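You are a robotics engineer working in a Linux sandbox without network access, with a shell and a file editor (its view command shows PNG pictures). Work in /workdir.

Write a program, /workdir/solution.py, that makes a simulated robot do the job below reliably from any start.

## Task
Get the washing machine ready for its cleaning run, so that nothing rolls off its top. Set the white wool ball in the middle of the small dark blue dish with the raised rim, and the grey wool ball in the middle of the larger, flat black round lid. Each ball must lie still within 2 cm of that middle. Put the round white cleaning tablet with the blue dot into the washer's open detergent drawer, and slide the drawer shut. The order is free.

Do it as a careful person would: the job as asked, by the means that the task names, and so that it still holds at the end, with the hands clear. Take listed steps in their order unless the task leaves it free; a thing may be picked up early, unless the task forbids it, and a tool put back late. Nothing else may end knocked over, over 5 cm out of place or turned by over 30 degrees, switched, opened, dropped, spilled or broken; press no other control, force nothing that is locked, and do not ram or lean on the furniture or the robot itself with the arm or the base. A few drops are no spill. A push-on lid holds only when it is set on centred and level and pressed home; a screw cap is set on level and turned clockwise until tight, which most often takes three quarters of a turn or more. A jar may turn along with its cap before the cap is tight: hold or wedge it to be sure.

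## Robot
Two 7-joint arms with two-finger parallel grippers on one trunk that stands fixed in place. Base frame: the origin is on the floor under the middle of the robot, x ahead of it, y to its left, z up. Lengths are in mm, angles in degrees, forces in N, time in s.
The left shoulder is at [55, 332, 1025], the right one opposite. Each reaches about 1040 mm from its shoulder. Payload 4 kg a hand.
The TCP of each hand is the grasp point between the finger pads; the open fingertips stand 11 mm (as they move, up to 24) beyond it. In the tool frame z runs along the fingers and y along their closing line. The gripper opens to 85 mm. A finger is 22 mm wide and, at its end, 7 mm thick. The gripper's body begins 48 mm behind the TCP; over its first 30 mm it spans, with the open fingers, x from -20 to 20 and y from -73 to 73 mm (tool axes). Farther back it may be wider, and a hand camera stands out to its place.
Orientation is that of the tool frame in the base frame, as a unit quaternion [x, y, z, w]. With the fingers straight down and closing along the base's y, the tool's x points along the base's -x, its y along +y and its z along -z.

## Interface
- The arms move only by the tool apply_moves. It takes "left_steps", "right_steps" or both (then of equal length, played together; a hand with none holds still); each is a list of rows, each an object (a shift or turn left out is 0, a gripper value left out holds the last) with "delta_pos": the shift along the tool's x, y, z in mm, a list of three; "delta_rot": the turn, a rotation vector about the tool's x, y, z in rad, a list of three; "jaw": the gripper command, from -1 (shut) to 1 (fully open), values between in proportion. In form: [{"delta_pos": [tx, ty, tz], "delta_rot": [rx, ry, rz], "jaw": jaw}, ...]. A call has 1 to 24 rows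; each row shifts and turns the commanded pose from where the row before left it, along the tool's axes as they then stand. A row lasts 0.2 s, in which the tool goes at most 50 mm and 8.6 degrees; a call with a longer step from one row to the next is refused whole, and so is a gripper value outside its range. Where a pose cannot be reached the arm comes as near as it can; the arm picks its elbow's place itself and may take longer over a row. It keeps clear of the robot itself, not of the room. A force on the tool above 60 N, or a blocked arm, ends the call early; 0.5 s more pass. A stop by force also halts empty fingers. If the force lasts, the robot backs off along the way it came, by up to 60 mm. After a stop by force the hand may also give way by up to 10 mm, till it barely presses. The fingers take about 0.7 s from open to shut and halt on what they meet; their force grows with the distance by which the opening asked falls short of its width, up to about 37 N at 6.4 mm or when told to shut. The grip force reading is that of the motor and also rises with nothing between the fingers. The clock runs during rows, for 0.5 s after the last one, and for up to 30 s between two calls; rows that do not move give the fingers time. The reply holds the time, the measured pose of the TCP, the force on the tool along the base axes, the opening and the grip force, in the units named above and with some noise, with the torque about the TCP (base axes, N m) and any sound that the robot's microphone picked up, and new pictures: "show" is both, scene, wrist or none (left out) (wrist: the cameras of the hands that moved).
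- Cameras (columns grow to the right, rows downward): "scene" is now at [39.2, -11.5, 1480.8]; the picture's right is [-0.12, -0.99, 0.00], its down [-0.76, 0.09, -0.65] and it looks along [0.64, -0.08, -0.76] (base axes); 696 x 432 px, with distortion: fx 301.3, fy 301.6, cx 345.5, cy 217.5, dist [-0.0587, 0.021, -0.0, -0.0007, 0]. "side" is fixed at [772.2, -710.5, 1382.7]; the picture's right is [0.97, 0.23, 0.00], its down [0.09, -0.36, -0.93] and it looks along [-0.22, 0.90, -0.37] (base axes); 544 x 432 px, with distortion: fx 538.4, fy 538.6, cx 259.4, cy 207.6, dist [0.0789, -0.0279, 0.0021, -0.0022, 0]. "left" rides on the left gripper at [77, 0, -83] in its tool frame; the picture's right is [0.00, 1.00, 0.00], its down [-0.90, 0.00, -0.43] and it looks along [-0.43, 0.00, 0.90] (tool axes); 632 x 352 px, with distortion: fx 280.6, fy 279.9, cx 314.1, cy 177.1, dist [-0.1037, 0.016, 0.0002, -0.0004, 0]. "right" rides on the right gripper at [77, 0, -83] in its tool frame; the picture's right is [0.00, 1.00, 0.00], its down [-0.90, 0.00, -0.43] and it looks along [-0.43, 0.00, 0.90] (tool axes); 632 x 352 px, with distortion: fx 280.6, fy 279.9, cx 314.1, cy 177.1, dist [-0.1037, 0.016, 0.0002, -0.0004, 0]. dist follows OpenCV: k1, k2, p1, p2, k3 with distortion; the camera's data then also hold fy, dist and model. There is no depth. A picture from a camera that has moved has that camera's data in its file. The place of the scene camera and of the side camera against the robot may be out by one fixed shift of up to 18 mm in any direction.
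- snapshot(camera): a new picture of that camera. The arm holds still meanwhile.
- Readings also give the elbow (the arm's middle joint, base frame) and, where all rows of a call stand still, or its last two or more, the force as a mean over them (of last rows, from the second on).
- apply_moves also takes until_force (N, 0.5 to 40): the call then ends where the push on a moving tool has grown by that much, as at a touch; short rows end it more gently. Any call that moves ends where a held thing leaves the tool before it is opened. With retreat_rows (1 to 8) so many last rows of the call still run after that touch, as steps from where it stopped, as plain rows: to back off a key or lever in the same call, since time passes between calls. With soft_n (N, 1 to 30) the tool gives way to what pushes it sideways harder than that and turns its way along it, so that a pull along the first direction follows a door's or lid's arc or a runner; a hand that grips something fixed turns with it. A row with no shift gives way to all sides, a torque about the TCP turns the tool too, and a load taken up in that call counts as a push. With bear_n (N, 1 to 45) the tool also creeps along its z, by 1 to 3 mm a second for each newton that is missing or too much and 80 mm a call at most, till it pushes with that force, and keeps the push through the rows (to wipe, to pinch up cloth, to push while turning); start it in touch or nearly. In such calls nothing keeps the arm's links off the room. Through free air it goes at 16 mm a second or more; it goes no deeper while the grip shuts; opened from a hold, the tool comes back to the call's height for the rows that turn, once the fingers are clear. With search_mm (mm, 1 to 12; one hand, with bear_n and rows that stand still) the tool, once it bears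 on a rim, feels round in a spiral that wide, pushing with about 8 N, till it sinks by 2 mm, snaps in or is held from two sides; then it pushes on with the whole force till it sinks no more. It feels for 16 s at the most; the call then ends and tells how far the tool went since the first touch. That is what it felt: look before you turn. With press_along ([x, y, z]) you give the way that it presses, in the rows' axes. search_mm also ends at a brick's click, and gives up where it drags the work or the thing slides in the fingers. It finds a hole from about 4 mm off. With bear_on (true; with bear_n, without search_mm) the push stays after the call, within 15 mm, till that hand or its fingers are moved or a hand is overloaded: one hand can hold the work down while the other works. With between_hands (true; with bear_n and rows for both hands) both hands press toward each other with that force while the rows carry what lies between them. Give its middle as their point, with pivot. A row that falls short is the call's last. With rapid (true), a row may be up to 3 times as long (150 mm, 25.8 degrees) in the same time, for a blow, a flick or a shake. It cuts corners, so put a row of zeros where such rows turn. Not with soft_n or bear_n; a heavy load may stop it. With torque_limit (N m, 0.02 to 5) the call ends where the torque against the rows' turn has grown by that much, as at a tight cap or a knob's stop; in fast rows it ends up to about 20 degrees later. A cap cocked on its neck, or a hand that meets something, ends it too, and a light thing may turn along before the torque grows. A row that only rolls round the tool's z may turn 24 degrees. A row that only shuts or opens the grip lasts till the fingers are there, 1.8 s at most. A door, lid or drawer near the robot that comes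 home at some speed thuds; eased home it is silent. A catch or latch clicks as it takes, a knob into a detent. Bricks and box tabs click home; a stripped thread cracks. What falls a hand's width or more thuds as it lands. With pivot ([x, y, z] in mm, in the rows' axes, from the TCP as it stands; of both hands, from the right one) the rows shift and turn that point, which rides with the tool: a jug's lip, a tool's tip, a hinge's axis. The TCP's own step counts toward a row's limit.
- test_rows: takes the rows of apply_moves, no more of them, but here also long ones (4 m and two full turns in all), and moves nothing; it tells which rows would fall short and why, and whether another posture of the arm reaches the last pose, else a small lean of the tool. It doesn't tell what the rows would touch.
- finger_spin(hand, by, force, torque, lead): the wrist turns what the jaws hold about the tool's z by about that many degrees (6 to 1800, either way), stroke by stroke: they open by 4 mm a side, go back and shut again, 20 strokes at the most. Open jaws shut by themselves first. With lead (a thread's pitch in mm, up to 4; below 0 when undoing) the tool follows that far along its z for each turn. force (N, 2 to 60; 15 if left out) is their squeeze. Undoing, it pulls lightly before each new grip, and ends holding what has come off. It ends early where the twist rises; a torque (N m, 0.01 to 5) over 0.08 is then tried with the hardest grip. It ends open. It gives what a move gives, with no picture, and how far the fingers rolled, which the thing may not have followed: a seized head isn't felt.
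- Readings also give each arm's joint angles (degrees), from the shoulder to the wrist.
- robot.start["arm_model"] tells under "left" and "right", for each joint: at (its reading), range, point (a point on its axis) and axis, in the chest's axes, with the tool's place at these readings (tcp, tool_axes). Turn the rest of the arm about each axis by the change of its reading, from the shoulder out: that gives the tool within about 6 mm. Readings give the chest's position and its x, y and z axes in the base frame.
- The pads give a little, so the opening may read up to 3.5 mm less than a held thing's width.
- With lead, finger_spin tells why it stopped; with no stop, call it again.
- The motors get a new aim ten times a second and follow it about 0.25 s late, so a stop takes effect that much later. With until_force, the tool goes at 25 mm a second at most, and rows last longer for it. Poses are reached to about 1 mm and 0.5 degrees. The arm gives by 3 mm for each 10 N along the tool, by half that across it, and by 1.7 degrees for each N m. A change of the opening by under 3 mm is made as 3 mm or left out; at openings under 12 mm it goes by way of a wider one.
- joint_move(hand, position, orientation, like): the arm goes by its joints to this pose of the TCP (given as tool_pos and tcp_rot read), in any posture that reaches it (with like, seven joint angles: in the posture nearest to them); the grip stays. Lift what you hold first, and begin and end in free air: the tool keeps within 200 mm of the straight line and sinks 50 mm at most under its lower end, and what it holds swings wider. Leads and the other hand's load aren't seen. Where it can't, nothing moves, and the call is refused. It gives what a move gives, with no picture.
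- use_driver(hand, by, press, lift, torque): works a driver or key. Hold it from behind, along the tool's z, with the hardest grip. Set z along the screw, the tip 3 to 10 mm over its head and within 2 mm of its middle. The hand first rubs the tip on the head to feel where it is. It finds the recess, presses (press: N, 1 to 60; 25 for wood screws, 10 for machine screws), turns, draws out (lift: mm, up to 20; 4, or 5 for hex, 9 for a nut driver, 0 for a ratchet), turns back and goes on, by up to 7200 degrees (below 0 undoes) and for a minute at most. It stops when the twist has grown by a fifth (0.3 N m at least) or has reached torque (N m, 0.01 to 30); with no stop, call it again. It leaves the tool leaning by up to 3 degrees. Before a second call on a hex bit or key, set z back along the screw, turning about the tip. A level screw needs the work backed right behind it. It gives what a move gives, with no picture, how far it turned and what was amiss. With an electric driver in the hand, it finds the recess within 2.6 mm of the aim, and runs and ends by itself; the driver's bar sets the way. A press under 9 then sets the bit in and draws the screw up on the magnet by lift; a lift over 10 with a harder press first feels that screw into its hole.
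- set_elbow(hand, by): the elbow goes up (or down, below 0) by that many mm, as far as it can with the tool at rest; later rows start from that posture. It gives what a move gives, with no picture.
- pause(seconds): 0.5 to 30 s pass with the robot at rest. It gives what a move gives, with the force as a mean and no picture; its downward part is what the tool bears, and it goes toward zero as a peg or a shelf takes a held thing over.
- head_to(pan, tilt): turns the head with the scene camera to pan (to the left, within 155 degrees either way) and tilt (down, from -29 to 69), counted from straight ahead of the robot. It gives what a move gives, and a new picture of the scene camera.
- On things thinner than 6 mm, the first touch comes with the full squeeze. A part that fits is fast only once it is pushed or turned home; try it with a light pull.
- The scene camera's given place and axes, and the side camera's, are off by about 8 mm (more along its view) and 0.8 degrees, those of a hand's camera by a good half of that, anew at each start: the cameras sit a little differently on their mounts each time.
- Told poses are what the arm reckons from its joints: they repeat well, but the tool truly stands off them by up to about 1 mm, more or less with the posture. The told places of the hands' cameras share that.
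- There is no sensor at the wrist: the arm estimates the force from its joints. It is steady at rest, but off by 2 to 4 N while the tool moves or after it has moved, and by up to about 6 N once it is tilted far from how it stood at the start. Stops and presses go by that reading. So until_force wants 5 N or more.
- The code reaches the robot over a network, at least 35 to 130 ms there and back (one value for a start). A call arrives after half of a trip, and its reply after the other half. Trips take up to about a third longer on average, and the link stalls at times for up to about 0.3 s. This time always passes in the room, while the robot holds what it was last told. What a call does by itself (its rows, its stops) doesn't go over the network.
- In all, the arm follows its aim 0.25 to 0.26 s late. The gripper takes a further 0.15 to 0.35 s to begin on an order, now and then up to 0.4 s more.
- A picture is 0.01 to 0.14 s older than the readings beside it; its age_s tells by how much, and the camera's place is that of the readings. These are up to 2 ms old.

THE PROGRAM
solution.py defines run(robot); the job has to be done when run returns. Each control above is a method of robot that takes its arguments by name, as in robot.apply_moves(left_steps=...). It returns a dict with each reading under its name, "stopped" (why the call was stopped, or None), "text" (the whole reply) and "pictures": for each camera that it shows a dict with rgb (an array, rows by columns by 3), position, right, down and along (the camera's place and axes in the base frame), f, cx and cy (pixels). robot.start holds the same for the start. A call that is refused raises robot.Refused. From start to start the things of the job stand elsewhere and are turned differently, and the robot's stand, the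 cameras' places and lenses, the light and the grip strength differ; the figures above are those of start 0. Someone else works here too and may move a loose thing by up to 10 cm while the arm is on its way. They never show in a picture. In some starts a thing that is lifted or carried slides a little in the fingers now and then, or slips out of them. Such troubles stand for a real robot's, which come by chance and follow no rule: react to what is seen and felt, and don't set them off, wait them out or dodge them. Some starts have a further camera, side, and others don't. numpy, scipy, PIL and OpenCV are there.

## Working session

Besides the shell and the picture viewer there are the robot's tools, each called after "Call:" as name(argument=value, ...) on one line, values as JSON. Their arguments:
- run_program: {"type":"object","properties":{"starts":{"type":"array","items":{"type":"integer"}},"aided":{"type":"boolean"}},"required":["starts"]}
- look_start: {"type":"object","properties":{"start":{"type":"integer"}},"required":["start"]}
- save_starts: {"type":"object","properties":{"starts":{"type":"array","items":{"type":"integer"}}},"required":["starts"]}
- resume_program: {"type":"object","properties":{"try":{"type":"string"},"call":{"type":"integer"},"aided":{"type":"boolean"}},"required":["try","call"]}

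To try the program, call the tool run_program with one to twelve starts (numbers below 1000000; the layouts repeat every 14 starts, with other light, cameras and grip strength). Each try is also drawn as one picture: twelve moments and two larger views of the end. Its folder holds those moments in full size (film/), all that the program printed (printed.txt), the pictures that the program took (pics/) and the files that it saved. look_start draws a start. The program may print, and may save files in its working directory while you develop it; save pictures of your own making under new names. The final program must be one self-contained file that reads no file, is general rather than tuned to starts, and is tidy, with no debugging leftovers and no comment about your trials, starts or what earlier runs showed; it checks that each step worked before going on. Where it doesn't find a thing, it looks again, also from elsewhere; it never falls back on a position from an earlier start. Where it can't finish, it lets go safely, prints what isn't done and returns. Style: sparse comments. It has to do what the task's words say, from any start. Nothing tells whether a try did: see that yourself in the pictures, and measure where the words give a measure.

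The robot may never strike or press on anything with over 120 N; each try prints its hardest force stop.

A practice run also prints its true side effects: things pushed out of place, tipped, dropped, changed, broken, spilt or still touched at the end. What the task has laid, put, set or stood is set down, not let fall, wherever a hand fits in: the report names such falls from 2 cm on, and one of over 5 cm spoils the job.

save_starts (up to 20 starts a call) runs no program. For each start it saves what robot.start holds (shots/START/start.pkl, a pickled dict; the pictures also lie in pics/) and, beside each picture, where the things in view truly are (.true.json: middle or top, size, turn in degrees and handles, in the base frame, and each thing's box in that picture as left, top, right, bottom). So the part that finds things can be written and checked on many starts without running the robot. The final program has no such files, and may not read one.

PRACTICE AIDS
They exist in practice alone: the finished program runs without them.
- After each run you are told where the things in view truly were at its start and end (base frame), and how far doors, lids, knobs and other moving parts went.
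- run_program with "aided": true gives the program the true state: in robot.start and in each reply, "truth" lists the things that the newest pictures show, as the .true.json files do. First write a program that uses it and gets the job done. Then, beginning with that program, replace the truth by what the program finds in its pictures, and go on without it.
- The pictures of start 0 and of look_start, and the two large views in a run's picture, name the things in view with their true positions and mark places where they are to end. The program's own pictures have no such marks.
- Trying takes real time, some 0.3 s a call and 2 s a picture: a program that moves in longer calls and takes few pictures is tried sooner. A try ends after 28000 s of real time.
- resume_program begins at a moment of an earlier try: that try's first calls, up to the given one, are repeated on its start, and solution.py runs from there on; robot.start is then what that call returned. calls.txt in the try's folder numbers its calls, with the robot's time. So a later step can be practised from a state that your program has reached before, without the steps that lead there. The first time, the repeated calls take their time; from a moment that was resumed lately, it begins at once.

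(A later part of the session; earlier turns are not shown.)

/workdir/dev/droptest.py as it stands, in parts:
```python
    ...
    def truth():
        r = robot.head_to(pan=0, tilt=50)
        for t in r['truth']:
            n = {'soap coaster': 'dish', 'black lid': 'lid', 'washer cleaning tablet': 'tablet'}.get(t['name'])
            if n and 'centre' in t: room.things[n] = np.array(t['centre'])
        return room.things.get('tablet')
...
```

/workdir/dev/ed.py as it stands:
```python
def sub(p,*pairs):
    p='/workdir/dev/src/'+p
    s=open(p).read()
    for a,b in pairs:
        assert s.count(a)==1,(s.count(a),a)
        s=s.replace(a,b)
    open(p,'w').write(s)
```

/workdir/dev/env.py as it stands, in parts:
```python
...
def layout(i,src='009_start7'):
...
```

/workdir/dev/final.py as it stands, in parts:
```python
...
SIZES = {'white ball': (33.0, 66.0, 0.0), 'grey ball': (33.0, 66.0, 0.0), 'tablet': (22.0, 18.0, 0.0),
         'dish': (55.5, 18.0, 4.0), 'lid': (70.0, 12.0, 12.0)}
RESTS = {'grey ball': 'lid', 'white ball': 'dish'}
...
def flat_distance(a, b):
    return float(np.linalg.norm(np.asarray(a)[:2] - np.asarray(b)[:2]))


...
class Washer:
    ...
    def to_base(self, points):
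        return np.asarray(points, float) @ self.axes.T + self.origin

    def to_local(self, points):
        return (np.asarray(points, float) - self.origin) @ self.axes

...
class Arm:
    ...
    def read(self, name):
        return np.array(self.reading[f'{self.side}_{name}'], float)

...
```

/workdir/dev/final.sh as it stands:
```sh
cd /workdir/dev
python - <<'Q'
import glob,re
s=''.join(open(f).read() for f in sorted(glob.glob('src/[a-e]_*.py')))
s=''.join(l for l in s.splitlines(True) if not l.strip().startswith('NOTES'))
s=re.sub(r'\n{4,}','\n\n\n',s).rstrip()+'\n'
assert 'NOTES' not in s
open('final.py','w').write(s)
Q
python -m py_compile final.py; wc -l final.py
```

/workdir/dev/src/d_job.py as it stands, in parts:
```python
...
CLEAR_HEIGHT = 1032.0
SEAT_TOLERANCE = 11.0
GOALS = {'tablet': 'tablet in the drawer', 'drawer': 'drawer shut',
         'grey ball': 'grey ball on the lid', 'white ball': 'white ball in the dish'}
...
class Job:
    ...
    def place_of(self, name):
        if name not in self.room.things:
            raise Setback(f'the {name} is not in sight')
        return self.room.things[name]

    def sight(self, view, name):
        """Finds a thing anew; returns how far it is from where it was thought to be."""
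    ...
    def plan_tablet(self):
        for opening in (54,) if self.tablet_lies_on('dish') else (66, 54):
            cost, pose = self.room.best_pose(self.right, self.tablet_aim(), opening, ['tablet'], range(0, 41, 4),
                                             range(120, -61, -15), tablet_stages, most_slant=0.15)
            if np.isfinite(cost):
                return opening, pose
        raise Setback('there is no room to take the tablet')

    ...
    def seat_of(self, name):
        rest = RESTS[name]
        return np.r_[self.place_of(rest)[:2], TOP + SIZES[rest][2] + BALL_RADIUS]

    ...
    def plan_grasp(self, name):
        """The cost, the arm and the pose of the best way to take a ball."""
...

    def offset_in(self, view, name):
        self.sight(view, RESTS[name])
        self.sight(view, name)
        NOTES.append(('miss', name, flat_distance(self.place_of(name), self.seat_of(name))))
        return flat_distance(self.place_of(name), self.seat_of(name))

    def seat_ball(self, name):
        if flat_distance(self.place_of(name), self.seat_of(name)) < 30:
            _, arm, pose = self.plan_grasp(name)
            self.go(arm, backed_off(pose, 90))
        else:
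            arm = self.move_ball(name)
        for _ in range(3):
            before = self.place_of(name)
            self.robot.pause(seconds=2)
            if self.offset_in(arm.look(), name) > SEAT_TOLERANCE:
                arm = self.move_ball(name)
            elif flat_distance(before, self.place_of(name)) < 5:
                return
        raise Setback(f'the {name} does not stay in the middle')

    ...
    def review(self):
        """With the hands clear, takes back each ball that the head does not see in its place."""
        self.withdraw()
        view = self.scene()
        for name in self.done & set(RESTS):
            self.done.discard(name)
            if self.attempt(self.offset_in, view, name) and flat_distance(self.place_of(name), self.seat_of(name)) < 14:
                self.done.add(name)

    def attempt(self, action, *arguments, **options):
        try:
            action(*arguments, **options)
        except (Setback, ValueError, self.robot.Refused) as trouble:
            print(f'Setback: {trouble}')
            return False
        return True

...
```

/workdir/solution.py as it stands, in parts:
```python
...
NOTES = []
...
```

Call:
run_program(starts=[28,29,30,31,32,33,34,35,36,37,38,39], aided=true)

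```text
start 28: the program ran to its end; ended at 188 s after 105 calls; force stops 0; side effects: none; picture: runs/024_start28/film.png
truly, at the start (base frame, mm): dryer ball middle [829.0, 166.0, 1003.0], turned 116.0 degrees; soap coaster middle [548.0, -26.0, 979.0], turned 173.0 degrees; dryer ball middle [729.0, 246.0, 1003.0], turned -171.0 degrees; black lid middle [562.0, 257.0, 976.0], turned 132.0 degrees; washer cleaning tablet middle [523.0, -276.0, 979.0], turned -6.0 degrees; detergent drawer top [470.0, 227.0, 868.0], turned 0.0 degrees; detergent drawer middle [395.0, 227.0, 894.0], slid to 125.0 (shut 0.0, open 170.0); wash program dial middle [441.0, -7.0, 911.0], turned to 50.0 degrees (shut 0.0, open 200.0); washer power button middle [439.0, -167.0, 881.0], slid to -0.0 (shut 0.0, open 4.0); stain spray middle [690.0, -130.0, 1083.0], turned -110.0 degrees; washer start button middle [439.0, -232.0, 881.0], slid to -0.0 (shut 0.0, open 4.0)
truly, at the end (base frame, mm): dryer ball middle [547.0, -25.0, 1007.0], turned 92.0 degrees; soap coaster middle [548.0, -26.0, 979.0], turned 173.0 degrees; dryer ball middle [558.0, 259.0, 1015.0], turned -172.0 degrees; black lid middle [562.0, 257.0, 976.0], turned 132.0 degrees; washer cleaning tablet middle [530.0, 229.0, 876.0], turned 44.0 degrees; detergent drawer middle [520.0, 227.0, 894.0], slid to 0.0 (shut 0.0, open 170.0)
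truly, parts that move: detergent drawer slides from 0 (shut) to 170 (open) mm: 125 at the start, -0 to 125 on the way, 0 at the end; wash program dial turns from 0 (shut) to 200 (open) degrees: 50 at the start, 50 to 50 on the way, 50 at the end; washer power button slides from 0 (shut) to 4 (open) mm: -0 at the start, -0 to -0 on the way, -0 at the end; washer start button slides from 0 (shut) to 4 (open) mm: -0 at the start, -0 to -0 on the way, -0 at the end; stain spray trigger turns from 0 (shut) to 20 (open) degrees: -0 at the start, -0 to -0 on the way, -0 at the end; washer door turns from 0 (shut) to 125 (open) degrees: 4.5 at the start, 4.5 to 4.5 on the way, 4.5 at the end; washer hot valve turns from 0 (shut) to 90 (open) degrees: 90 at the start, 90 to 90 on the way, 90 at the end; washer cold valve turns from 0 (shut) to 90 (open) degrees: 90 at the start, 90 to 90 on the way, 90 at the end
The washer is ready.

start 29: the program ran to its end; ended at 189 s after 100 calls; force stops 0; side effects: none; picture: runs/024_start29/film.png
truly, at the start (base frame, mm): dryer ball middle [907.0, -40.0, 1003.0], turned 89.0 degrees; soap coaster middle [589.0, -39.0, 979.0], turned -56.0 degrees; dryer ball middle [851.0, 219.0, 1003.0], turned -80.0 degrees; black lid middle [663.0, 185.0, 976.0], turned 74.0 degrees; washer cleaning tablet middle [586.0, -332.0, 979.0], turned -83.0 degrees; detergent drawer top [520.0, 177.0, 868.0], turned 0.0 degrees; detergent drawer middle [445.0, 177.0, 894.0], slid to 125.0 (shut 0.0, open 170.0); wash program dial middle [491.0, -57.0, 911.0], turned to 50.0 degrees (shut 0.0, open 200.0); washer power button middle [489.0, -217.0, 881.0], slid to -0.0 (shut 0.0, open 4.0); washer start button middle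 [489.0, -282.0, 881.0], slid to -0.0 (shut 0.0, open 4.0); stain spray trigger middle [751.0, -150.0, 1150.0], turned to -0.0 degrees (shut 0.0, open 20.0); stain spray middle [740.0, -180.0, 1083.0], turned -110.0 degrees
truly, at the end (base frame, mm): dryer ball middle [591.0, -38.0, 1007.0], turned 83.0 degrees; soap coaster middle [589.0, -39.0, 979.0], turned -56.0 degrees; dryer ball middle [663.0, 186.0, 1015.0], turned -90.0 degrees; black lid middle [663.0, 185.0, 976.0], turned 75.0 degrees; washer cleaning tablet middle [583.0, 180.0, 876.0], turned -23.0 degrees; detergent drawer middle [570.0, 177.0, 894.0], slid to 0.0 (shut 0.0, open 170.0); washer start button middle [489.0, -282.0, 881.0], slid to -0.0 (shut 0.0, open 4.0)
truly, parts that move: detergent drawer slides from 0 (shut) to 170 (open) mm: 125 at the start, -0 to 125 on the way, 0 at the end; wash program dial turns from 0 (shut) to 200 (open) degrees: 50 at the start, 50 to 50 on the way, 50 at the end; washer power button slides from 0 (shut) to 4 (open) mm: -0 at the start, -0 to -0 on the way, -0 at the end; washer start button slides from 0 (shut) to 4 (open) mm: -0 at the start, -0 to -0 on the way, -0 at the end; stain spray trigger turns from 0 (shut) to 20 (open) degrees: -0 at the start, -0 to -0 on the way, -0 at the end; washer door turns from 0 (shut) to 125 (open) degrees: 4.5 at the start, 4.5 to 4.5 on the way, 4.5 at the end; washer hot valve turns from 0 (shut) to 90 (open) degrees: 90 at the start, 90 to 90 on the way, 90 at the end; washer cold valve turns from 0 (shut) to 90 (open) degrees: 90 at the start, 90 to 90 on the way, 90 at the end
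The washer is ready.

start 30: the program ran to its end; ended at 185 s after 102 calls; force stops 0; side effects: none; picture: runs/024_start30/film.png
truly, at the start (base frame, mm): dryer ball middle [937.0, -27.0, 1003.0], turned -119.0 degrees; soap coaster middle [542.0, -2.0, 979.0], turned 84.0 degrees; dryer ball middle [961.0, 195.0, 1003.0], turned 33.0 degrees; black lid middle [555.0, 235.0, 976.0], turned 1.0 degrees; washer cleaning tablet middle [537.0, -207.0, 979.0], turned 121.0 degrees; detergent drawer top [470.0, 227.0, 868.0], turned 0.0 degrees; detergent drawer middle [395.0, 227.0, 894.0], slid to 125.0 (shut 0.0, open 170.0); wash program dial middle [441.0, -7.0, 911.0], turned to 50.0 degrees (shut 0.0, open 200.0); washer power button middle [439.0, -167.0, 881.0], slid to -0.0 (shut 0.0, open 4.0); stain spray trigger middle [701.0, -100.0, 1150.0], turned to -0.0 degrees (shut 0.0, open 20.0); washer start button middle [439.0, -232.0, 881.0], slid to -0.0 (shut 0.0, open 4.0); stain spray middle [690.0, -130.0, 1083.0], turned -110.0 degrees
truly, at the end (base frame, mm): dryer ball middle [536.0, 2.0, 1007.0], turned -118.0 degrees; soap coaster middle [542.0, -2.0, 979.0], turned 84.0 degrees; dryer ball middle [551.0, 237.0, 1015.0], turned 26.0 degrees; black lid middle [555.0, 234.0, 976.0], turned 1.0 degrees; washer cleaning tablet middle [534.0, 230.0, 876.0], turned 156.0 degrees; detergent drawer middle [520.0, 227.0, 894.0], slid to 0.0 (shut 0.0, open 170.0)
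truly, parts that move: detergent drawer slides from 0 (shut) to 170 (open) mm: 125 at the start, -0 to 125 on the way, 0 at the end; wash program dial turns from 0 (shut) to 200 (open) degrees: 50 at the start, 50 to 50 on the way, 50 at the end; washer power button slides from 0 (shut) to 4 (open) mm: -0 at the start, -0 to -0 on the way, -0 at the end; stain spray trigger turns from 0 (shut) to 20 (open) degrees: -0 at the start, -0 to -0 on the way, -0 at the end; washer start button slides from 0 (shut) to 4 (open) mm: -0 at the start, -0 to -0 on the way, -0 at the end; washer door turns from 0 (shut) to 125 (open) degrees: 4.5 at the start, 4.5 to 4.5 on the way, 4.5 at the end; washer hot valve turns from 0 (shut) to 90 (open) degrees: 90 at the start, 90 to 90 on the way, 90 at the end; washer cold valve turns from 0 (shut) to 90 (open) degrees: 90 at the start, 90 to 90 on the way, 90 at the end
The washer is ready.

start 31: the program ran to its end; ended at 174 s after 98 calls; force stops 0; side effects: none; picture: runs/024_start31/film.png
truly, at the start (base frame, mm): dryer ball middle [803.0, -101.0, 1003.0], turned -45.0 degrees; soap coaster middle [560.0, -34.0, 979.0], turned 4.0 degrees; dryer ball middle [779.0, 229.0, 1003.0], turned -130.0 degrees; black lid middle [626.0, 199.0, 976.0], turned -175.0 degrees; washer cleaning tablet middle [556.0, -167.0, 979.0], turned -73.0 degrees; detergent drawer top [470.0, 177.0, 868.0], turned 0.0 degrees; detergent drawer middle [395.0, 177.0, 894.0], slid to 125.0 (shut 0.0, open 170.0); wash program dial middle [441.0, -57.0, 911.0], turned to 50.0 degrees (shut 0.0, open 200.0); washer power button middle [439.0, -217.0, 881.0], slid to -0.0 (shut 0.0, open 4.0); stain spray trigger middle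 [701.0, -150.0, 1150.0], turned to -0.0 degrees (shut 0.0, open 20.0); stain spray middle [690.0, -180.0, 1083.0], turned -110.0 degrees; washer start button middle [439.0, -282.0, 881.0], slid to -0.0 (shut 0.0, open 4.0)
truly, at the end (base frame, mm): dryer ball middle [558.0, -32.0, 1007.0], turned -25.0 degrees; soap coaster middle [560.0, -34.0, 979.0], turned 4.0 degrees; dryer ball middle [624.0, 200.0, 1015.0], turned -139.0 degrees; black lid middle [626.0, 199.0, 976.0], turned -175.0 degrees; washer cleaning tablet middle [534.0, 179.0, 876.0], turned -30.0 degrees; detergent drawer middle [520.0, 177.0, 894.0], slid to 0.0 (shut 0.0, open 170.0); washer start button middle [439.0, -282.0, 881.0], slid to -0.0 (shut 0.0, open 4.0)
truly, parts that move: detergent drawer slides from 0 (shut) to 170 (open) mm: 125 at the start, -0 to 125 on the way, 0 at the end; wash program dial turns from 0 (shut) to 200 (open) degrees: 50 at the start, 50 to 50 on the way, 50 at the end; washer power button slides from 0 (shut) to 4 (open) mm: -0 at the start, -0 to -0 on the way, -0 at the end; stain spray trigger turns from 0 (shut) to 20 (open) degrees: -0 at the start, -0 to -0 on the way, -0 at the end; washer start button slides from 0 (shut) to 4 (open) mm: -0 at the start, -0 to -0 on the way, -0 at the end; washer door turns from 0 (shut) to 125 (open) degrees: 4.5 at the start, 4.5 to 4.5 on the way, 4.5 at the end; washer hot valve turns from 0 (shut) to 90 (open) degrees: 90 at the start, 90 to 90 on the way, 90 at the end; washer cold valve turns from 0 (shut) to 90 (open) degrees: 90 at the start, 90 to 90 on the way, 90 at the end
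The washer is ready.

start 32: the program ran to its end; ended at 196 s after 100 calls; force stops 0; side effects: none; picture: runs/024_start32/film.png
truly, at the start (base frame, mm): dryer ball middle [892.0, -153.0, 1003.0], turned 80.0 degrees; soap coaster middle [520.0, -77.0, 979.0], turned -169.0 degrees; dryer ball middle [813.0, 120.0, 1003.0], turned -78.0 degrees; black lid middle [557.0, 217.0, 976.0], turned -75.0 degrees; washer cleaning tablet middle [543.0, -344.0, 979.0], turned -150.0 degrees; detergent drawer top [470.0, 177.0, 868.0], turned 0.0 degrees; detergent drawer middle [395.0, 177.0, 894.0], slid to 125.0 (shut 0.0, open 170.0); wash program dial middle [441.0, -57.0, 911.0], turned to 50.0 degrees (shut 0.0, open 200.0)
truly, at the end (base frame, mm): dryer ball middle [515.0, -82.0, 1007.0], turned 137.0 degrees; soap coaster middle [519.0, -76.0, 979.0], turned -169.0 degrees; dryer ball middle [557.0, 218.0, 1015.0], turned -75.0 degrees; black lid middle [557.0, 217.0, 976.0], turned -75.0 degrees; washer cleaning tablet middle [533.0, 181.0, 876.0], turned -87.0 degrees; detergent drawer middle [520.0, 177.0, 894.0], slid to 0.0 (shut 0.0, open 170.0); washer start button middle [439.0, -282.0, 881.0], slid to -0.0 (shut 0.0, open 4.0)
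truly, parts that move: detergent drawer slides from 0 (shut) to 170 (open) mm: 125 at the start, -0 to 125 on the way, 0 at the end; wash program dial turns from 0 (shut) to 200 (open) degrees: 50 at the start, 50 to 50 on the way, 50 at the end; washer start button slides from 0 (shut) to 4 (open) mm: -0 at the start, -0 to -0 on the way, -0 at the end; stain spray trigger turns from 0 (shut) to 20 (open) degrees: -0 at the start, -0 to -0 on the way, -0 at the end; washer power button slides from 0 (shut) to 4 (open) mm: -0 at the start, -0 to -0 on the way, -0 at the end; washer door turns from 0 (shut) to 125 (open) degrees: 4.5 at the start, 4.5 to 4.5 on the way, 4.5 at the end; washer hot valve turns from 0 (shut) to 90 (open) degrees: 90 at the start, 90 to 90 on the way, 90 at the end; washer cold valve turns from 0 (shut) to 90 (open) degrees: 90 at the start, 90 to 90 on the way, 90 at the end
The washer is ready.

start 33: the program ran to its end; ended at 193 s after 103 calls; force stops 0; side effects: none; picture: runs/024_start33/film.png
truly, at the start (base frame, mm): dryer ball middle [959.0, -5.0, 1003.0], turned -90.0 degrees; soap coaster middle [578.0, -68.0, 979.0], turned 2.0 degrees; dryer ball middle [790.0, 238.0, 1003.0], turned 165.0 degrees; black lid middle [615.0, 178.0, 976.0], turned -160.0 degrees; washer cleaning tablet middle [594.0, -351.0, 979.0], turned -85.0 degrees; detergent drawer top [520.0, 177.0, 868.0], turned 0.0 degrees; detergent drawer middle [445.0, 177.0, 894.0], slid to 125.0 (shut 0.0, open 170.0); wash program dial middle [491.0, -57.0, 911.0], turned to 50.0 degrees (shut 0.0, open 200.0); washer power button middle [489.0, -217.0, 881.0], slid to -0.0 (shut 0.0, open 4.0); washer start button middle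 [489.0, -282.0, 881.0], slid to -0.0 (shut 0.0, open 4.0); stain spray middle [740.0, -180.0, 1083.0], turned -110.0 degrees
truly, at the end (base frame, mm): dryer ball middle [580.0, -68.0, 1007.0], turned -102.0 degrees; soap coaster middle [578.0, -68.0, 979.0], turned 2.0 degrees; dryer ball middle [613.0, 178.0, 1015.0], turned 132.0 degrees; black lid middle [615.0, 178.0, 976.0], turned -160.0 degrees; washer cleaning tablet middle [580.0, 180.0, 876.0], turned -25.0 degrees; detergent drawer middle [570.0, 177.0, 894.0], slid to 0.0 (shut 0.0, open 170.0); washer start button middle [489.0, -282.0, 881.0], slid to -0.0 (shut 0.0, open 4.0)
truly, parts that move: detergent drawer slides from 0 (shut) to 170 (open) mm: 125 at the start, -0 to 125 on the way, 0 at the end; wash program dial turns from 0 (shut) to 200 (open) degrees: 50 at the start, 50 to 50 on the way, 50 at the end; washer power button slides from 0 (shut) to 4 (open) mm: -0 at the start, -0 to -0 on the way, -0 at the end; washer start button slides from 0 (shut) to 4 (open) mm: -0 at the start, -0 to -0 on the way, -0 at the end; stain spray trigger turns from 0 (shut) to 20 (open) degrees: -0 at the start, -0 to -0 on the way, -0 at the end; washer door turns from 0 (shut) to 125 (open) degrees: 4.5 at the start, 4.5 to 4.5 on the way, 4.5 at the end; washer hot valve turns from 0 (shut) to 90 (open) degrees: 90 at the start, 90 to 90 on the way, 90 at the end; washer cold valve turns from 0 (shut) to 90 (open) degrees: 90 at the start, 90 to 90 on the way, 90 at the end
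The washer is ready.

start 34: the program ran to its end; ended at 186 s after 102 calls; force stops 0; side effects: none; picture: runs/024_start34/film.png
truly, at the start (base frame, mm): dryer ball middle [867.0, 171.0, 1003.0], turned -86.0 degrees; soap coaster middle [579.0, -1.0, 979.0], turned 101.0 degrees; dryer ball middle [802.0, 282.0, 1003.0], turned -115.0 degrees; black lid middle [610.0, 259.0, 976.0], turned 112.0 degrees; washer cleaning tablet middle [609.0, -293.0, 979.0], turned -65.0 degrees; detergent drawer top [520.0, 227.0, 868.0], turned 0.0 degrees; detergent drawer middle [445.0, 227.0, 894.0], slid to 125.0 (shut 0.0, open 170.0); wash program dial middle [491.0, -7.0, 911.0], turned to 50.0 degrees (shut 0.0, open 200.0); washer power button middle [489.0, -167.0, 881.0], slid to -0.0 (shut 0.0, open 4.0); washer start button middle [489.0, -232.0, 881.0], slid to -0.0 (shut 0.0, open 4.0); stain spray trigger middle [751.0, -100.0, 1150.0], turned to -0.0 degrees (shut 0.0, open 20.0); stain spray middle [740.0, -130.0, 1083.0], turned -110.0 degrees
truly, at the end (base frame, mm): dryer ball middle [579.0, -1.0, 1007.0], turned -107.0 degrees; soap coaster middle [579.0, -1.0, 979.0], turned 101.0 degrees; dryer ball middle [607.0, 259.0, 1015.0], turned -123.0 degrees; black lid middle [610.0, 262.0, 976.0], turned 112.0 degrees; washer cleaning tablet middle [580.0, 225.0, 876.0], turned -8.0 degrees; detergent drawer middle [570.0, 227.0, 894.0], slid to 0.0 (shut 0.0, open 170.0)
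truly, parts that move: detergent drawer slides from 0 (shut) to 170 (open) mm: 125 at the start, -0 to 125 on the way, 0 at the end; wash program dial turns from 0 (shut) to 200 (open) degrees: 50 at the start, 50 to 50 on the way, 50 at the end; washer power button slides from 0 (shut) to 4 (open) mm: -0 at the start, -0 to -0 on the way, -0 at the end; washer start button slides from 0 (shut) to 4 (open) mm: -0 at the start, -0 to -0 on the way, -0 at the end; stain spray trigger turns from 0 (shut) to 20 (open) degrees: -0 at the start, -0 to -0 on the way, -0 at the end; washer door turns from 0 (shut) to 125 (open) degrees: 4.5 at the start, 4.5 to 4.5 on the way, 4.5 at the end; washer hot valve turns from 0 (shut) to 90 (open) degrees: 90 at the start, 90 to 90 on the way, 90 at the end; washer cold valve turns from 0 (shut) to 90 (open) degrees: 90 at the start, 90 to 90 on the way, 90 at the end
The washer is ready.

start 35: the program ran to its end; ended at 238 s after 134 calls; force stops 0; side effects: none; picture: runs/024_start35/film.png
truly, at the start (base frame, mm): dryer ball middle [924.0, -170.0, 1003.0], turned -77.0 degrees; soap coaster middle [800.0, -30.0, 979.0], turned -114.0 degrees; dryer ball middle [797.0, 141.0, 1003.0], turned -98.0 degrees; black lid middle [539.0, 185.0, 976.0], turned -3.0 degrees; washer cleaning tablet middle [565.0, -62.0, 979.0], turned -42.0 degrees; detergent drawer top [470.0, 177.0, 868.0], turned 0.0 degrees; detergent drawer middle [395.0, 177.0, 894.0], slid to 125.0 (shut 0.0, open 170.0); wash program dial middle [441.0, -57.0, 911.0], turned to 50.0 degrees (shut 0.0, open 200.0); washer start button middle [439.0, -282.0, 881.0], slid to -0.0 (shut 0.0, open 4.0)
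truly, at the end (base frame, mm): dryer ball middle [799.0, -36.0, 1007.0], turned -57.0 degrees; soap coaster middle [797.0, -33.0, 979.0], turned -115.0 degrees; dryer ball middle [538.0, 186.0, 1015.0], turned -100.0 degrees; black lid middle [539.0, 185.0, 976.0], turned -3.0 degrees; washer cleaning tablet middle [531.0, 180.0, 876.0], turned 105.0 degrees; detergent drawer middle [520.0, 177.0, 894.0], slid to -0.0 (shut 0.0, open 170.0); washer start button middle [439.0, -282.0, 881.0], slid to -0.0 (shut 0.0, open 4.0)
truly, parts that move: detergent drawer slides from 0 (shut) to 170 (open) mm: 125 at the start, -0 to 125 on the way, -0 at the end; wash program dial turns from 0 (shut) to 200 (open) degrees: 50 at the start, 50 to 50 on the way, 50 at the end; washer start button slides from 0 (shut) to 4 (open) mm: -0 at the start, -0 to -0 on the way, -0 at the end; stain spray trigger turns from 0 (shut) to 20 (open) degrees: -0 at the start, -0 to -0 on the way, -0 at the end; washer power button slides from 0 (shut) to 4 (open) mm: -0 at the start, -0 to -0 on the way, -0 at the end; washer tub turns from 0 (shut) to 360 (open) degrees: 0 at the start, 0 to 0 on the way, 0 at the end; washer door turns from 0 (shut) to 125 (open) degrees: 4.5 at the start, 4.5 to 4.5 on the way, 4.5 at the end; washer hot valve turns from 0 (shut) to 90 (open) degrees: 90 at the start, 90 to 90 on the way, 90 at the end
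Setback: the tablet is not where it was
The washer is ready.

start 36: the program ran to its end; ended at 176 s after 99 calls; force stops 0; side effects: none; picture: runs/024_start36/film.png
truly, at the start (base frame, mm): dryer ball middle [861.0, -34.0, 1003.0], turned 146.0 degrees; soap coaster middle [713.0, -45.0, 979.0], turned -1.0 degrees; dryer ball middle [778.0, 254.0, 1003.0], turned 92.0 degrees; black lid middle [618.0, 165.0, 976.0], turned -108.0 degrees; washer cleaning tablet middle [596.0, -317.0, 979.0], turned 66.0 degrees; detergent drawer top [520.0, 177.0, 868.0], turned 0.0 degrees; detergent drawer middle [445.0, 177.0, 894.0], slid to 125.0 (shut 0.0, open 170.0); wash program dial middle [491.0, -57.0, 911.0], turned to 50.0 degrees (shut 0.0, open 200.0); washer power button middle [489.0, -217.0, 881.0], slid to -0.0 (shut 0.0, open 4.0); washer start button middle [489.0, -282.0, 881.0], slid to -0.0 (shut 0.0, open 4.0); stain spray trigger middle [751.0, -150.0, 1150.0], turned to -0.0 degrees (shut 0.0, open 20.0); stain spray middle [740.0, -180.0, 1083.0], turned -110.0 degrees
truly, at the end (base frame, mm): dryer ball middle [704.0, -42.0, 1007.0], turned 138.0 degrees; soap coaster middle [712.0, -46.0, 979.0], turned -1.0 degrees; dryer ball middle [617.0, 163.0, 1015.0], turned 41.0 degrees; black lid middle [618.0, 165.0, 976.0], turned -108.0 degrees; washer cleaning tablet middle [583.0, 175.0, 876.0], turned 129.0 degrees; detergent drawer middle [570.0, 177.0, 894.0], slid to 0.0 (shut 0.0, open 170.0); washer start button middle [489.0, -282.0, 881.0], slid to -0.0 (shut 0.0, open 4.0)
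truly, parts that move: detergent drawer slides from 0 (shut) to 170 (open) mm: 125 at the start, -0 to 125 on the way, 0 at the end; wash program dial turns from 0 (shut) to 200 (open) degrees: 50 at the start, 50 to 50 on the way, 50 at the end; washer power button slides from 0 (shut) to 4 (open) mm: -0 at the start, -0 to -0 on the way, -0 at the end; washer start button slides from 0 (shut) to 4 (open) mm: -0 at the start, -0 to -0 on the way, -0 at the end; stain spray trigger turns from 0 (shut) to 20 (open) degrees: -0 at the start, -0 to -0 on the way, -0 at the end; washer door turns from 0 (shut) to 125 (open) degrees: 4.5 at the start, 4.5 to 4.5 on the way, 4.5 at the end; washer hot valve turns from 0 (shut) to 90 (open) degrees: 90 at the start, 90 to 90 on the way, 90 at the end; washer cold valve turns from 0 (shut) to 90 (open) degrees: 90 at the start, 90 to 90 on the way, 90 at the end
The washer is ready.

start 37: the program ran to its end; ended at 184 s after 101 calls; force stops 0; side effects: none; picture: runs/024_start37/film.png
truly, at the start (base frame, mm): dryer ball middle [858.0, 135.0, 1003.0], turned 150.0 degrees; soap coaster middle [547.0, -28.0, 979.0], turned 173.0 degrees; dryer ball middle [783.0, 259.0, 1003.0], turned -135.0 degrees; black lid middle [578.0, 212.0, 976.0], turned 145.0 degrees; washer cleaning tablet middle [545.0, -212.0, 979.0], turned -109.0 degrees; detergent drawer top [470.0, 227.0, 868.0], turned 0.0 degrees; detergent drawer middle [395.0, 227.0, 894.0], slid to 125.0 (shut 0.0, open 170.0); wash program dial middle [441.0, -7.0, 911.0], turned to 50.0 degrees (shut 0.0, open 200.0); washer power button middle [439.0, -167.0, 881.0], slid to -0.0 (shut 0.0, open 4.0); stain spray trigger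 middle [701.0, -100.0, 1150.0], turned to -0.0 degrees (shut 0.0, open 20.0); stain spray middle [690.0, -130.0, 1083.0], turned -110.0 degrees; washer start button middle [439.0, -232.0, 881.0], slid to -0.0 (shut 0.0, open 4.0)
truly, at the end (base frame, mm): dryer ball middle [548.0, -26.0, 1007.0], turned 128.0 degrees; soap coaster middle [547.0, -28.0, 979.0], turned 173.0 degrees; dryer ball middle [576.0, 213.0, 1015.0], turned -142.0 degrees; black lid middle [578.0, 212.0, 976.0], turned 146.0 degrees; washer cleaning tablet middle [531.0, 229.0, 876.0], turned -62.0 degrees; detergent drawer middle [520.0, 227.0, 894.0], slid to 0.0 (shut 0.0, open 170.0)
truly, parts that move: detergent drawer slides from 0 (shut) to 170 (open) mm: 125 at the start, -0 to 125 on the way, 0 at the end; wash program dial turns from 0 (shut) to 200 (open) degrees: 50 at the start, 50 to 50 on the way, 50 at the end; washer power button slides from 0 (shut) to 4 (open) mm: -0 at the start, -0 to -0 on the way, -0 at the end; stain spray trigger turns from 0 (shut) to 20 (open) degrees: -0 at the start, -0 to -0 on the way, -0 at the end; washer start button slides from 0 (shut) to 4 (open) mm: -0 at the start, -0 to -0 on the way, -0 at the end; washer door turns from 0 (shut) to 125 (open) degrees: 4.5 at the start, 4.5 to 4.5 on the way, 4.5 at the end; washer hot valve turns from 0 (shut) to 90 (open) degrees: 90 at the start, 90 to 90 on the way, 90 at the end; washer cold valve turns from 0 (shut) to 90 (open) degrees: 90 at the start, 90 to 90 on the way, 90 at the end
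The washer is ready.

start 38: the program ran to its end; ended at 184 s after 102 calls; force stops 0; side effects: none; picture: runs/024_start38/film.png
truly, at the start (base frame, mm): dryer ball middle [911.0, -30.0, 1003.0], turned -68.0 degrees; soap coaster middle [616.0, -55.0, 979.0], turned -180.0 degrees; dryer ball middle [889.0, 120.0, 1003.0], turned -153.0 degrees; black lid middle [648.0, 142.0, 976.0], turned -150.0 degrees; washer cleaning tablet middle [569.0, -212.0, 979.0], turned 157.0 degrees; detergent drawer top [520.0, 127.0, 868.0], turned 0.0 degrees; detergent drawer middle [445.0, 127.0, 894.0], slid to 125.0 (shut 0.0, open 170.0); wash program dial middle [491.0, -107.0, 911.0], turned to 50.0 degrees (shut 0.0, open 200.0); washer power button middle [489.0, -267.0, 881.0], slid to -0.0 (shut 0.0, open 4.0); washer start button middle [489.0, -332.0, 881.0], slid to -0.0 (shut 0.0, open 4.0); stain spray trigger middle [751.0, -200.0, 1150.0], turned to -0.0 degrees (shut 0.0, open 20.0); stain spray middle [740.0, -230.0, 1083.0], turned -110.0 degrees
truly, at the end (base frame, mm): dryer ball middle [619.0, -55.0, 1007.0], turned -93.0 degrees; soap coaster middle [615.0, -55.0, 979.0], turned -179.0 degrees; dryer ball middle [648.0, 143.0, 1015.0], turned -154.0 degrees; black lid middle [648.0, 142.0, 976.0], turned -150.0 degrees; washer cleaning tablet middle [581.0, 128.0, 876.0], turned -155.0 degrees; detergent drawer middle [570.0, 127.0, 894.0], slid to 0.0 (shut 0.0, open 170.0); washer start button middle [489.0, -332.0, 881.0], slid to -0.0 (shut 0.0, open 4.0); washer power button middle [489.0, -267.0, 881.0], slid to -0.0 (shut 0.0, open 4.0)
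truly, parts that move: detergent drawer slides from 0 (shut) to 170 (open) mm: 125 at the start, -0 to 125 on the way, 0 at the end; wash program dial turns from 0 (shut) to 200 (open) degrees: 50 at the start, 50 to 50 on the way, 50 at the end; washer power button slides from 0 (shut) to 4 (open) mm: -0 at the start, -0 to -0 on the way, -0 at the end; washer start button slides from 0 (shut) to 4 (open) mm: -0 at the start, -0 to -0 on the way, -0 at the end; stain spray trigger turns from 0 (shut) to 20 (open) degrees: -0 at the start, -0 to -0 on the way, -0 at the end; washer door turns from 0 (shut) to 125 (open) degrees: 4.5 at the start, 4.5 to 4.5 on the way, 4.5 at the end; washer hot valve turns from 0 (shut) to 90 (open) degrees: 90 at the start, 90 to 90 on the way, 90 at the end; washer cold valve turns from 0 (shut) to 90 (open) degrees: 90 at the start, 90 to 90 on the way, 90 at the end
The washer is ready.

start 39: the program ran to its end; ended at 200 s after 104 calls; force stops 0; side effects: none; picture: runs/024_start39/film.png
truly, at the start (base frame, mm): dryer ball middle [974.0, -77.0, 1003.0], turned 83.0 degrees; soap coaster middle [806.0, -83.0, 979.0], turned 176.0 degrees; dryer ball middle [759.0, 187.0, 1003.0], turned -16.0 degrees; black lid middle [597.0, 158.0, 976.0], turned -130.0 degrees; washer cleaning tablet middle [536.0, -351.0, 979.0], turned -126.0 degrees; detergent drawer top [470.0, 177.0, 868.0], turned 0.0 degrees; detergent drawer middle [395.0, 177.0, 894.0], slid to 125.0 (shut 0.0, open 170.0); wash program dial middle [441.0, -57.0, 911.0], turned to 50.0 degrees (shut 0.0, open 200.0); washer power button middle [439.0, -217.0, 881.0], slid to -0.0 (shut 0.0, open 4.0); washer start button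 middle [439.0, -282.0, 881.0], slid to -0.0 (shut 0.0, open 4.0); stain spray trigger middle [701.0, -150.0, 1150.0], turned to -0.0 degrees (shut 0.0, open 20.0); stain spray middle [690.0, -180.0, 1083.0], turned -110.0 degrees
truly, at the end (base frame, mm): dryer ball middle [809.0, -84.0, 1007.0], turned 60.0 degrees; soap coaster middle [806.0, -83.0, 979.0], turned 176.0 degrees; dryer ball middle [595.0, 160.0, 1015.0], turned -21.0 degrees; black lid middle [595.0, 156.0, 976.0], turned -130.0 degrees; washer cleaning tablet middle [530.0, 178.0, 876.0], turned -63.0 degrees; detergent drawer middle [520.0, 177.0, 894.0], slid to 0.0 (shut 0.0, open 170.0); washer start button middle [439.0, -282.0, 881.0], slid to -0.0 (shut 0.0, open 4.0)
truly, parts that move: detergent drawer slides from 0 (shut) to 170 (open) mm: 125 at the start, -0 to 125 on the way, 0 at the end; wash program dial turns from 0 (shut) to 200 (open) degrees: 50 at the start, 50 to 50 on the way, 50 at the end; washer power button slides from 0 (shut) to 4 (open) mm: -0 at the start, -0 to -0 on the way, -0 at the end; washer start button slides from 0 (shut) to 4 (open) mm: -0 at the start, -0 to -0 on the way, -0 at the end; stain spray trigger turns from 0 (shut) to 20 (open) degrees: -0 at the start, -0 to -0 on the way, -0 at the end; washer door turns from 0 (shut) to 125 (open) degrees: 4.5 at the start, 4.5 to 4.5 on the way, 4.5 at the end; washer hot valve turns from 0 (shut) to 90 (open) degrees: 90 at the start, 90 to 90 on the way, 90 at the end; washer cold valve turns from 0 (shut) to 90 (open) degrees: 90 at the start, 90 to 90 on the way, 90 at the end
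The washer is ready.
```

```bash
cd /workdir/dev; sed -n '/^17 /,/^30 /p' ../runs/024_start35/trace.txt | cut -c1-130 | head -50; for s in 30 32 36; do echo == $s; grep -v "^ *\(try\|shade\|fit\|sharp\)" ../runs/024_start$s/trace.txt | tail -32 | grep "TRUE dryer\|miss\|leave\|pause\|head" | cut -c1-120; done
```

```text
17 apply park:868<take_tablet:987<load_tablet:1043 t=39.5 l p=[319.7, 500.1, 1229.6] F=[0.7, -0.8, -1.3] w=85.2 g=0.1 stop=None | 
18 apply take_tablet:987<load_tablet:1043 t=45.0 r p=[557.4, -69.5, 1107.9] F=[0.0, -1.0, -0.6] w=85.2 g=0.1 stop=None | 
19 apply take_tablet:987<load_tablet:1043 t=45.8 r p=[563.9, -58.0, 1105.0] F=[-0.4, -2.9, -1.2] w=85.2 g=0.0 stop=None | 
20 snaps take_tablet:988<load_tablet:1043
       try tablet [569.51 -52.21 979.  ] 4.01
       sharp tablet [570.05 -50.87 979.  ] 0.83
       shade tablet 1.06 1.18
21 apply take_tablet:991<load_tablet:1043 t=47.4 r p=[569.9, -50.7, 1035.4] F=[0.3, -0.5, -0.2] w=85.2 g=0.0 stop=None | 
    TRUE washer cleaning tablet [605.0, -19.0, 979.0]
22 apply set_opening:654<take_tablet:992<load_tablet:1043 t=48.6 r p=[570.0, -50.7, 1035.3] F=[0.7, -0.6, -0.4] w=66.5 g=0.1 stop=
    TRUE washer cleaning tablet [612.0, -13.0, 979.0]
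23 snaps take_tablet:993<load_tablet:1043
       try tablet [6.2105e+02 1.3000e-01 9.7900e+02] 0.6
       sharp tablet [622.05   1.13 979.  ] 0.47
       try tablet [ 675.05 -152.87  979.  ] 0.51
       sharp tablet [ 684.96 -159.55  979.  ] 0.36
24 apply settle:657<withdraw:1211 t=49.9 l p=[319.8, 499.9, 1229.5] F=[0.2, -0.7, -1.4] w=85.2 g=0.0 stop=None | 
25 apply set_opening:654<release:674<withdraw:1215 t=50.7 l p=[319.8, 499.9, 1229.5] F=[0.3, -0.8, -1.4] w=85.2 g=0.1 stop=None | 
26 apply set_opening:654<withdraw:1221 t=51.5 l p=[319.8, 499.9, 1229.5] F=[0.3, -0.8, -1.5] w=85.2 g=0.0 stop=None | 
27 apply settle:657<withdraw:1211 t=52.5 r p=[569.9, -50.7, 1035.3] F=[0.5, -0.5, -0.5] w=66.5 g=0.0 stop=None | 
28 apply set_opening:654<release:674<withdraw:1215 t=53.4 r p=[570.0, -50.7, 1035.3] F=[0.6, -0.5, -0.4] w=66.5 g=0.0 stop=None | 
29 apply withdraw:1218 t=55.0 r p=[570.5, -51.4, 1105.7] F=[0.5, 0.5, -1.6] w=66.5 g=0.0 stop=None | 
30 apply set_opening:654<withdraw:1221 t=56.1 r p=[570.4, -51.4, 1105.5] F=[0.6, 0.5, -1.7] w=85.2 g=0.1 stop=None | 
== 30
88 apply set_opening:654<release:674<leave:1160 t=167.5 l p=[538.5, 0.4, 997.4] F=[1.0, 3.1, 1.4] w=57.6 g=2.5 stop=None
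    TRUE dryer ball [536.0, 1.0, 1004.0]
89 apply set_opening:654<leave:1162<set_ball:1152 t=168.7 l p=[538.5, 0.4, 997.5] F=[1.0, 3.2, 1.5] w=75.2 g=0.0 stop=No
    TRUE dryer ball [536.0, 2.0, 1007.0]
90 apply leave:1163<set_ball:1152<move_ball:1192 t=169.8 l p=[538.2, 0.7, 1010.1] F=[-0.5, 1.6, 1.6] w=75.2 g=0.0 stop=N
91 apply set_opening:654<leave:1164<set_ball:1152 t=170.8 l p=[538.2, 0.6, 1010.0] F=[-0.4, 1.6, 1.6] w=85.1 g=0.1 stop=
92 apply leave:1165<set_ball:1152<move_ball:1192 t=172.7 l p=[514.3, 16.5, 1088.5] F=[1.4, 1.8, 0.2] w=85.1 g=0.0 stop=N
93 pause seat_ball:1181 t=175.3 l p=[514.3, 16.5, 1088.6] F=[1.2, 1.7, 0.6] w=85.1 g=0.0 t=175.3 r p=[329.7, -500.3, 123
       miss white ball 6.17
102 head_ scene:875<review:1228
       ('miss', 'grey ball', 6.421628903016823)
       ('miss', 'white ball', 12.468497073062613)
== 32
    TRUE dryer ball [514.0, -80.0, 1003.0]
87 apply set_opening:654<leave:1162<set_ball:1152 t=179.4 r p=[517.1, -78.3, 997.8] F=[1.2, 1.3, 1.5] w=75.6 g=0.0 stop=
    TRUE dryer ball [515.0, -82.0, 1007.0]
88 apply leave:1163<set_ball:1152<move_ball:1192 t=180.6 r p=[516.7, -78.4, 1009.5] F=[2.9, 0.5, -1.0] w=75.6 g=0.0 stop
89 apply set_opening:654<leave:1164<set_ball:1152 t=181.8 r p=[516.6, -78.4, 1009.5] F=[2.9, 0.5, -1.0] w=85.2 g=0.0 sto
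90 apply leave:1165<set_ball:1152<move_ball:1192 t=183.7 r p=[491.9, -91.9, 1089.4] F=[3.0, 1.1, 1.7] w=85.2 g=0.0 stop=
91 pause seat_ball:1181 t=186.3 l p=[319.7, 499.2, 1230.1] F=[0.6, -1.4, 0.5] w=85.2 g=0.0 t=186.3 r p=[491.7, -91.8, 10
       miss white ball 6.65
100 head_ scene:875<review:1228
       ('miss', 'grey ball', 1.8107194905421335)
       ('miss', 'white ball', 8.434471984837993)
== 36
85 apply set_opening:654<release:674<leave:1160 t=157.1 l p=[708.9, -44.0, 996.2] F=[-0.3, -2.4, 0.9] w=58.1 g=1.4 stop=
    TRUE dryer ball [704.0, -42.0, 1003.0]
86 apply set_opening:654<leave:1162<set_ball:1152 t=158.3 l p=[708.9, -44.0, 996.1] F=[-0.6, -1.8, -0.1] w=75.2 g=0.0 st
    TRUE dryer ball [704.0, -42.0, 1007.0]
87 apply leave:1163<set_ball:1152<move_ball:1192 t=159.6 l p=[708.9, -44.5, 1008.5] F=[0.5, -0.6, -1.7] w=75.2 g=0.1 sto
88 apply set_opening:654<leave:1164<set_ball:1152 t=160.7 l p=[709.0, -44.5, 1008.4] F=[0.3, -0.6, -1.5] w=85.1 g=0.1 st
89 apply leave:1165<set_ball:1152<move_ball:1192 t=162.7 l p=[678.1, -25.9, 1084.3] F=[-0.5, 0.7, -1.2] w=85.1 g=0.0 sto
90 pause seat_ball:1181 t=165.2 l p=[678.3, -26.0, 1084.4] F=[-0.5, 0.0, -0.6] w=85.1 g=0.0 t=165.2 r p=[329.8, -500.2, 
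       miss white ball 8.17
99 head_ scene:875<review:1228
       ('miss', 'grey ball', 4.223963933698629)
       ('miss', 'white ball', 12.946188168454524)
```

```bash
cd /workdir/dev; python - <<'P'
from ed import sub
sub('d_job.py',("""            if self.attempt(self.offset_in, view, name) and flat_distance(self.place_of(name), self.seat_of(name)) < 14:""",
"""            if self.attempt(self.offset_in, view, name) and flat_distance(self.place_of(name), self.seat_of(name)) < 17:"""))
P
cat > t39.py <<'P'
from env import *
import sys
rng=np.random.default_rng(int(sys.argv[1]))
loc={}
for i in range(14):
    job=layout(i);w=job.room.washer
    T=[t['centre'] for t in lib.truth(i) if t['name']=='washer cleaning tablet'][0]
    for n,c in {**job.room.things,'tablet':np.array(T)}.items(): loc.setdefault(n,[]).append(w.to_local(c))
if sys.argv[1]=='0':
    for n in loc: print(n,np.min(loc[n],0).round(),np.max(loc[n],0).round())
bad=0;N=0
while N<40:
    i=rng.integers(14);job=layout(i);room=job.room;w=room.washer
    for n in loc:
        room.things[n]=w.to_base(loc[n][rng.integers(14)]+np.r_[rng.uniform(-25,25,2),0])
    names=list(room.things)
    if any(flat_distance(room.things[a],room.things[b])<SIZES[a][0]+SIZES[b][0]+35 for a in names for b in names if a<b): continue
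    if any(room.tree.query(np.r_[room.things[a][:2],1000])[0]<SIZES[a][0]+25 for a in names): continue
    N+=1;out=[]
    try: job.plan_tablet()
    except Setback: out.append('tablet')
    del room.things['tablet']
    todo=list(RESTS)
    for _ in range(2):
        for n in list(todo):
            if np.isfinite(job.plan_grasp(n)[0]): room.things[n]=job.seat_of(n);todo.remove(n)
    if out or todo:
        bad+=1;print(w.origin[:2],out,todo,{n:room.things[n][:2].round().tolist() for n in room.things},flush=True)
print('bad',bad,'of',N)
P
(python t39.py 0 > o0.txt &  python t39.py 1 > o1.txt; wait); cat o0.txt o1.txt
```

```text
white ball [ 304. -347. 1003.] [ 489.  -56. 1003.]
grey ball [ 243.  -64. 1003.] [ 476.   77. 1003.]
dish [  35. -260.  979.] [ 321. -182.  979.]
lid [ 54. -61. 976.] [141.  40. 976.]
tablet [  23. -528.  979.] [  80. -239.  979.]
[535. 177.] [] ['white ball'] {'white ball': [996.0, -176.0], 'grey ball': [619.0, 190.0], 'dish': [569.0, -67.0], 'lid': [619.0, 190.0]}
bad 1 of 40
[535. 227.] [] ['white ball'] {'white ball': [1014.0, -29.0], 'grey ball': [611.0, 281.0], 'dish': [577.0, 24.0], 'lid': [611.0, 281.0]}
[485. 227.] [] ['white ball'] {'white ball': [993.0, -19.0], 'grey ball': [581.0, 236.0], 'dish': [577.0, -6.0], 'lid': [581.0, 236.0]}
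[535. 127.] [] ['white ball'] {'white ball': [1041.0, -143.0], 'grey ball': [609.0, 153.0], 'dish': [713.0, -94.0], 'lid': [609.0, 153.0]}
[535. 227.] [] ['white ball'] {'white ball': [1024.0, -41.0], 'grey ball': [683.0, 242.0], 'dish': [573.0, 27.0], 'lid': [683.0, 242.0]}
bad 4 of 40
```

```bash
cd /workdir/dev; awk 'length>120{print FILENAME":"FNR": "$0}' src/[a-e]_*.py; python - <<'P'
from ed import sub
sub('d_job.py',("""            if self.attempt(self.offset_in, view, name) and flat_distance(self.place_of(name), self.seat_of(name)) < 17:
                self.done.add(name)""",
"""            if self.attempt(self.offset_in, view, name) and self.offset_of(name) < FAR_SIGHT_TOLERANCE:
                self.done.add(name)"""),
("""    def offset_in(self, view, name):
        self.sight(view, RESTS[name])
        self.sight(view, name)
        NOTES.append(('miss', name, flat_distance(self.place_of(name), self.seat_of(name))))
        return flat_distance(self.place_of(name), self.seat_of(name))
""","""    def offset_of(self, name):
        return flat_distance(self.place_of(name), self.seat_of(name))

    def offset_in(self, view, name):
        self.sight(view, RESTS[name])
        self.sight(view, name)
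        NOTES.append(('miss', name, self.offset_of(name)))
        return self.offset_of(name)
"""),
("        if flat_distance(self.place_of(name), self.seat_of(name)) < 30:","        if self.offset_of(name) < 30:"),
("SEAT_TOLERANCE = 11.0\n","# How far off the middle a ball may seem to a hand's camera, and to the head's.\nSEAT_TOLERANCE = 11.0\nFAR_SIGHT_TOLERANCE = 17.0\n"),
("With the hands clear, takes back each ball that the head does not see in its place.","With the hands clear, counts each ball as undone that the head does not see in its place."))
P
sh final.sh; awk 'length>120' final.py; grep -n "#" final.py; python - <<'P'
s=open('/workdir/dev/final.py').read().split('\n')
import re
for i,l in enumerate(s):
    if re.match(r'(def|class) ',l) and not (s[i-1]=='' and s[i-2]=='' and s[i-3]!=''): print('spacing',i,l)
    if l!=l.rstrip(): print('trail',i)
P
cp final.py ../solution.py; sed -n '/^    def search/,/^    def place_of/p;/^    def finish/,$p' final.py
```

```text
1269 final.py
16:# The washer. Its frame lies on the drawer's middle line, under the front edge of the top.
24:FURNITURE = [((100, 156, 0), (900, 1000, 2500)),      # cupboard and side wall
25:             ((0, -1400, 0), (900, -577, 930))]       # dryer
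27:# Radius, height, and the height of the face that a thing can lie on.
32:# Least and most brightness against the washer's top, and the strongest tint.
36:# Pixels for each mm that it takes to know the tablet when it lies on its dot.
41:# A squeezed ball sinks, so the fingers take it and leave it this far under its middle.
43:# A held thing's middle in the tool frame.
45:# The hand as spheres (x, y, z, radius) in the tool frame.
800:# Places to look from: the hand, its point in the washer's frame, its tilt and its heading.
806:# Heights of the TCP: with the tablet just clear of the dish, and clear of the washer's edge.
809:# How far off the middle a ball may seem to a hand's camera, and to the head's.
    def search(self):
        """Looks over the whole top again."""
        for arm in self.arms:
            self.park(arm)
        washer = self.room.washer
        scene, front = self.scene(), self.look_at_drawer(washer)
        if 'tablet' not in self.done and self.tablet_in_drawer(front):
            self.done.add('tablet')
        self.find_all([scene, front, *self.look_over_top(washer, next(self.lookouts))])
        if self.tablet_set_down and 'tablet' not in self.room.things:
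            self.done.add('tablet')

    def place_of(self, name):
    def finish(self, goal, step, *arguments):
        for _ in range(3):
            if goal in self.done:
                return
            if self.attempt(step, *arguments):
                self.done.add(goal)
                return
            self.room.failed_poses += [arm.pose for arm in self.arms]
            if self.attempt(self.withdraw):
                self.attempt(self.search)

    def work(self):
        if not any(self.attempt(self.survey) for _ in range(3)):
            return
        for _ in range(3):
            self.finish('tablet', self.load_tablet)
            if 'tablet' not in self.done and self.tablet_fell_at is not None:
                if self.attempt(self.tip_tablet):
                    self.finish('tablet', self.load_tablet)
                self.attempt(self.withdraw)
            if 'tablet' in self.done:
                self.finish('drawer', self.shut_drawer)
            for name in RESTS:
                self.finish(name, self.seat_ball, name)
            self.attempt(self.review)
            if self.done == set(GOALS):
                return


def run(robot):
    job = Job(robot)
    job.work()
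    missing = [text for goal, text in GOALS.items() if goal not in job.done]
    print('Not done: ' + '; '.join(missing) if missing else 'The washer is ready.')
```

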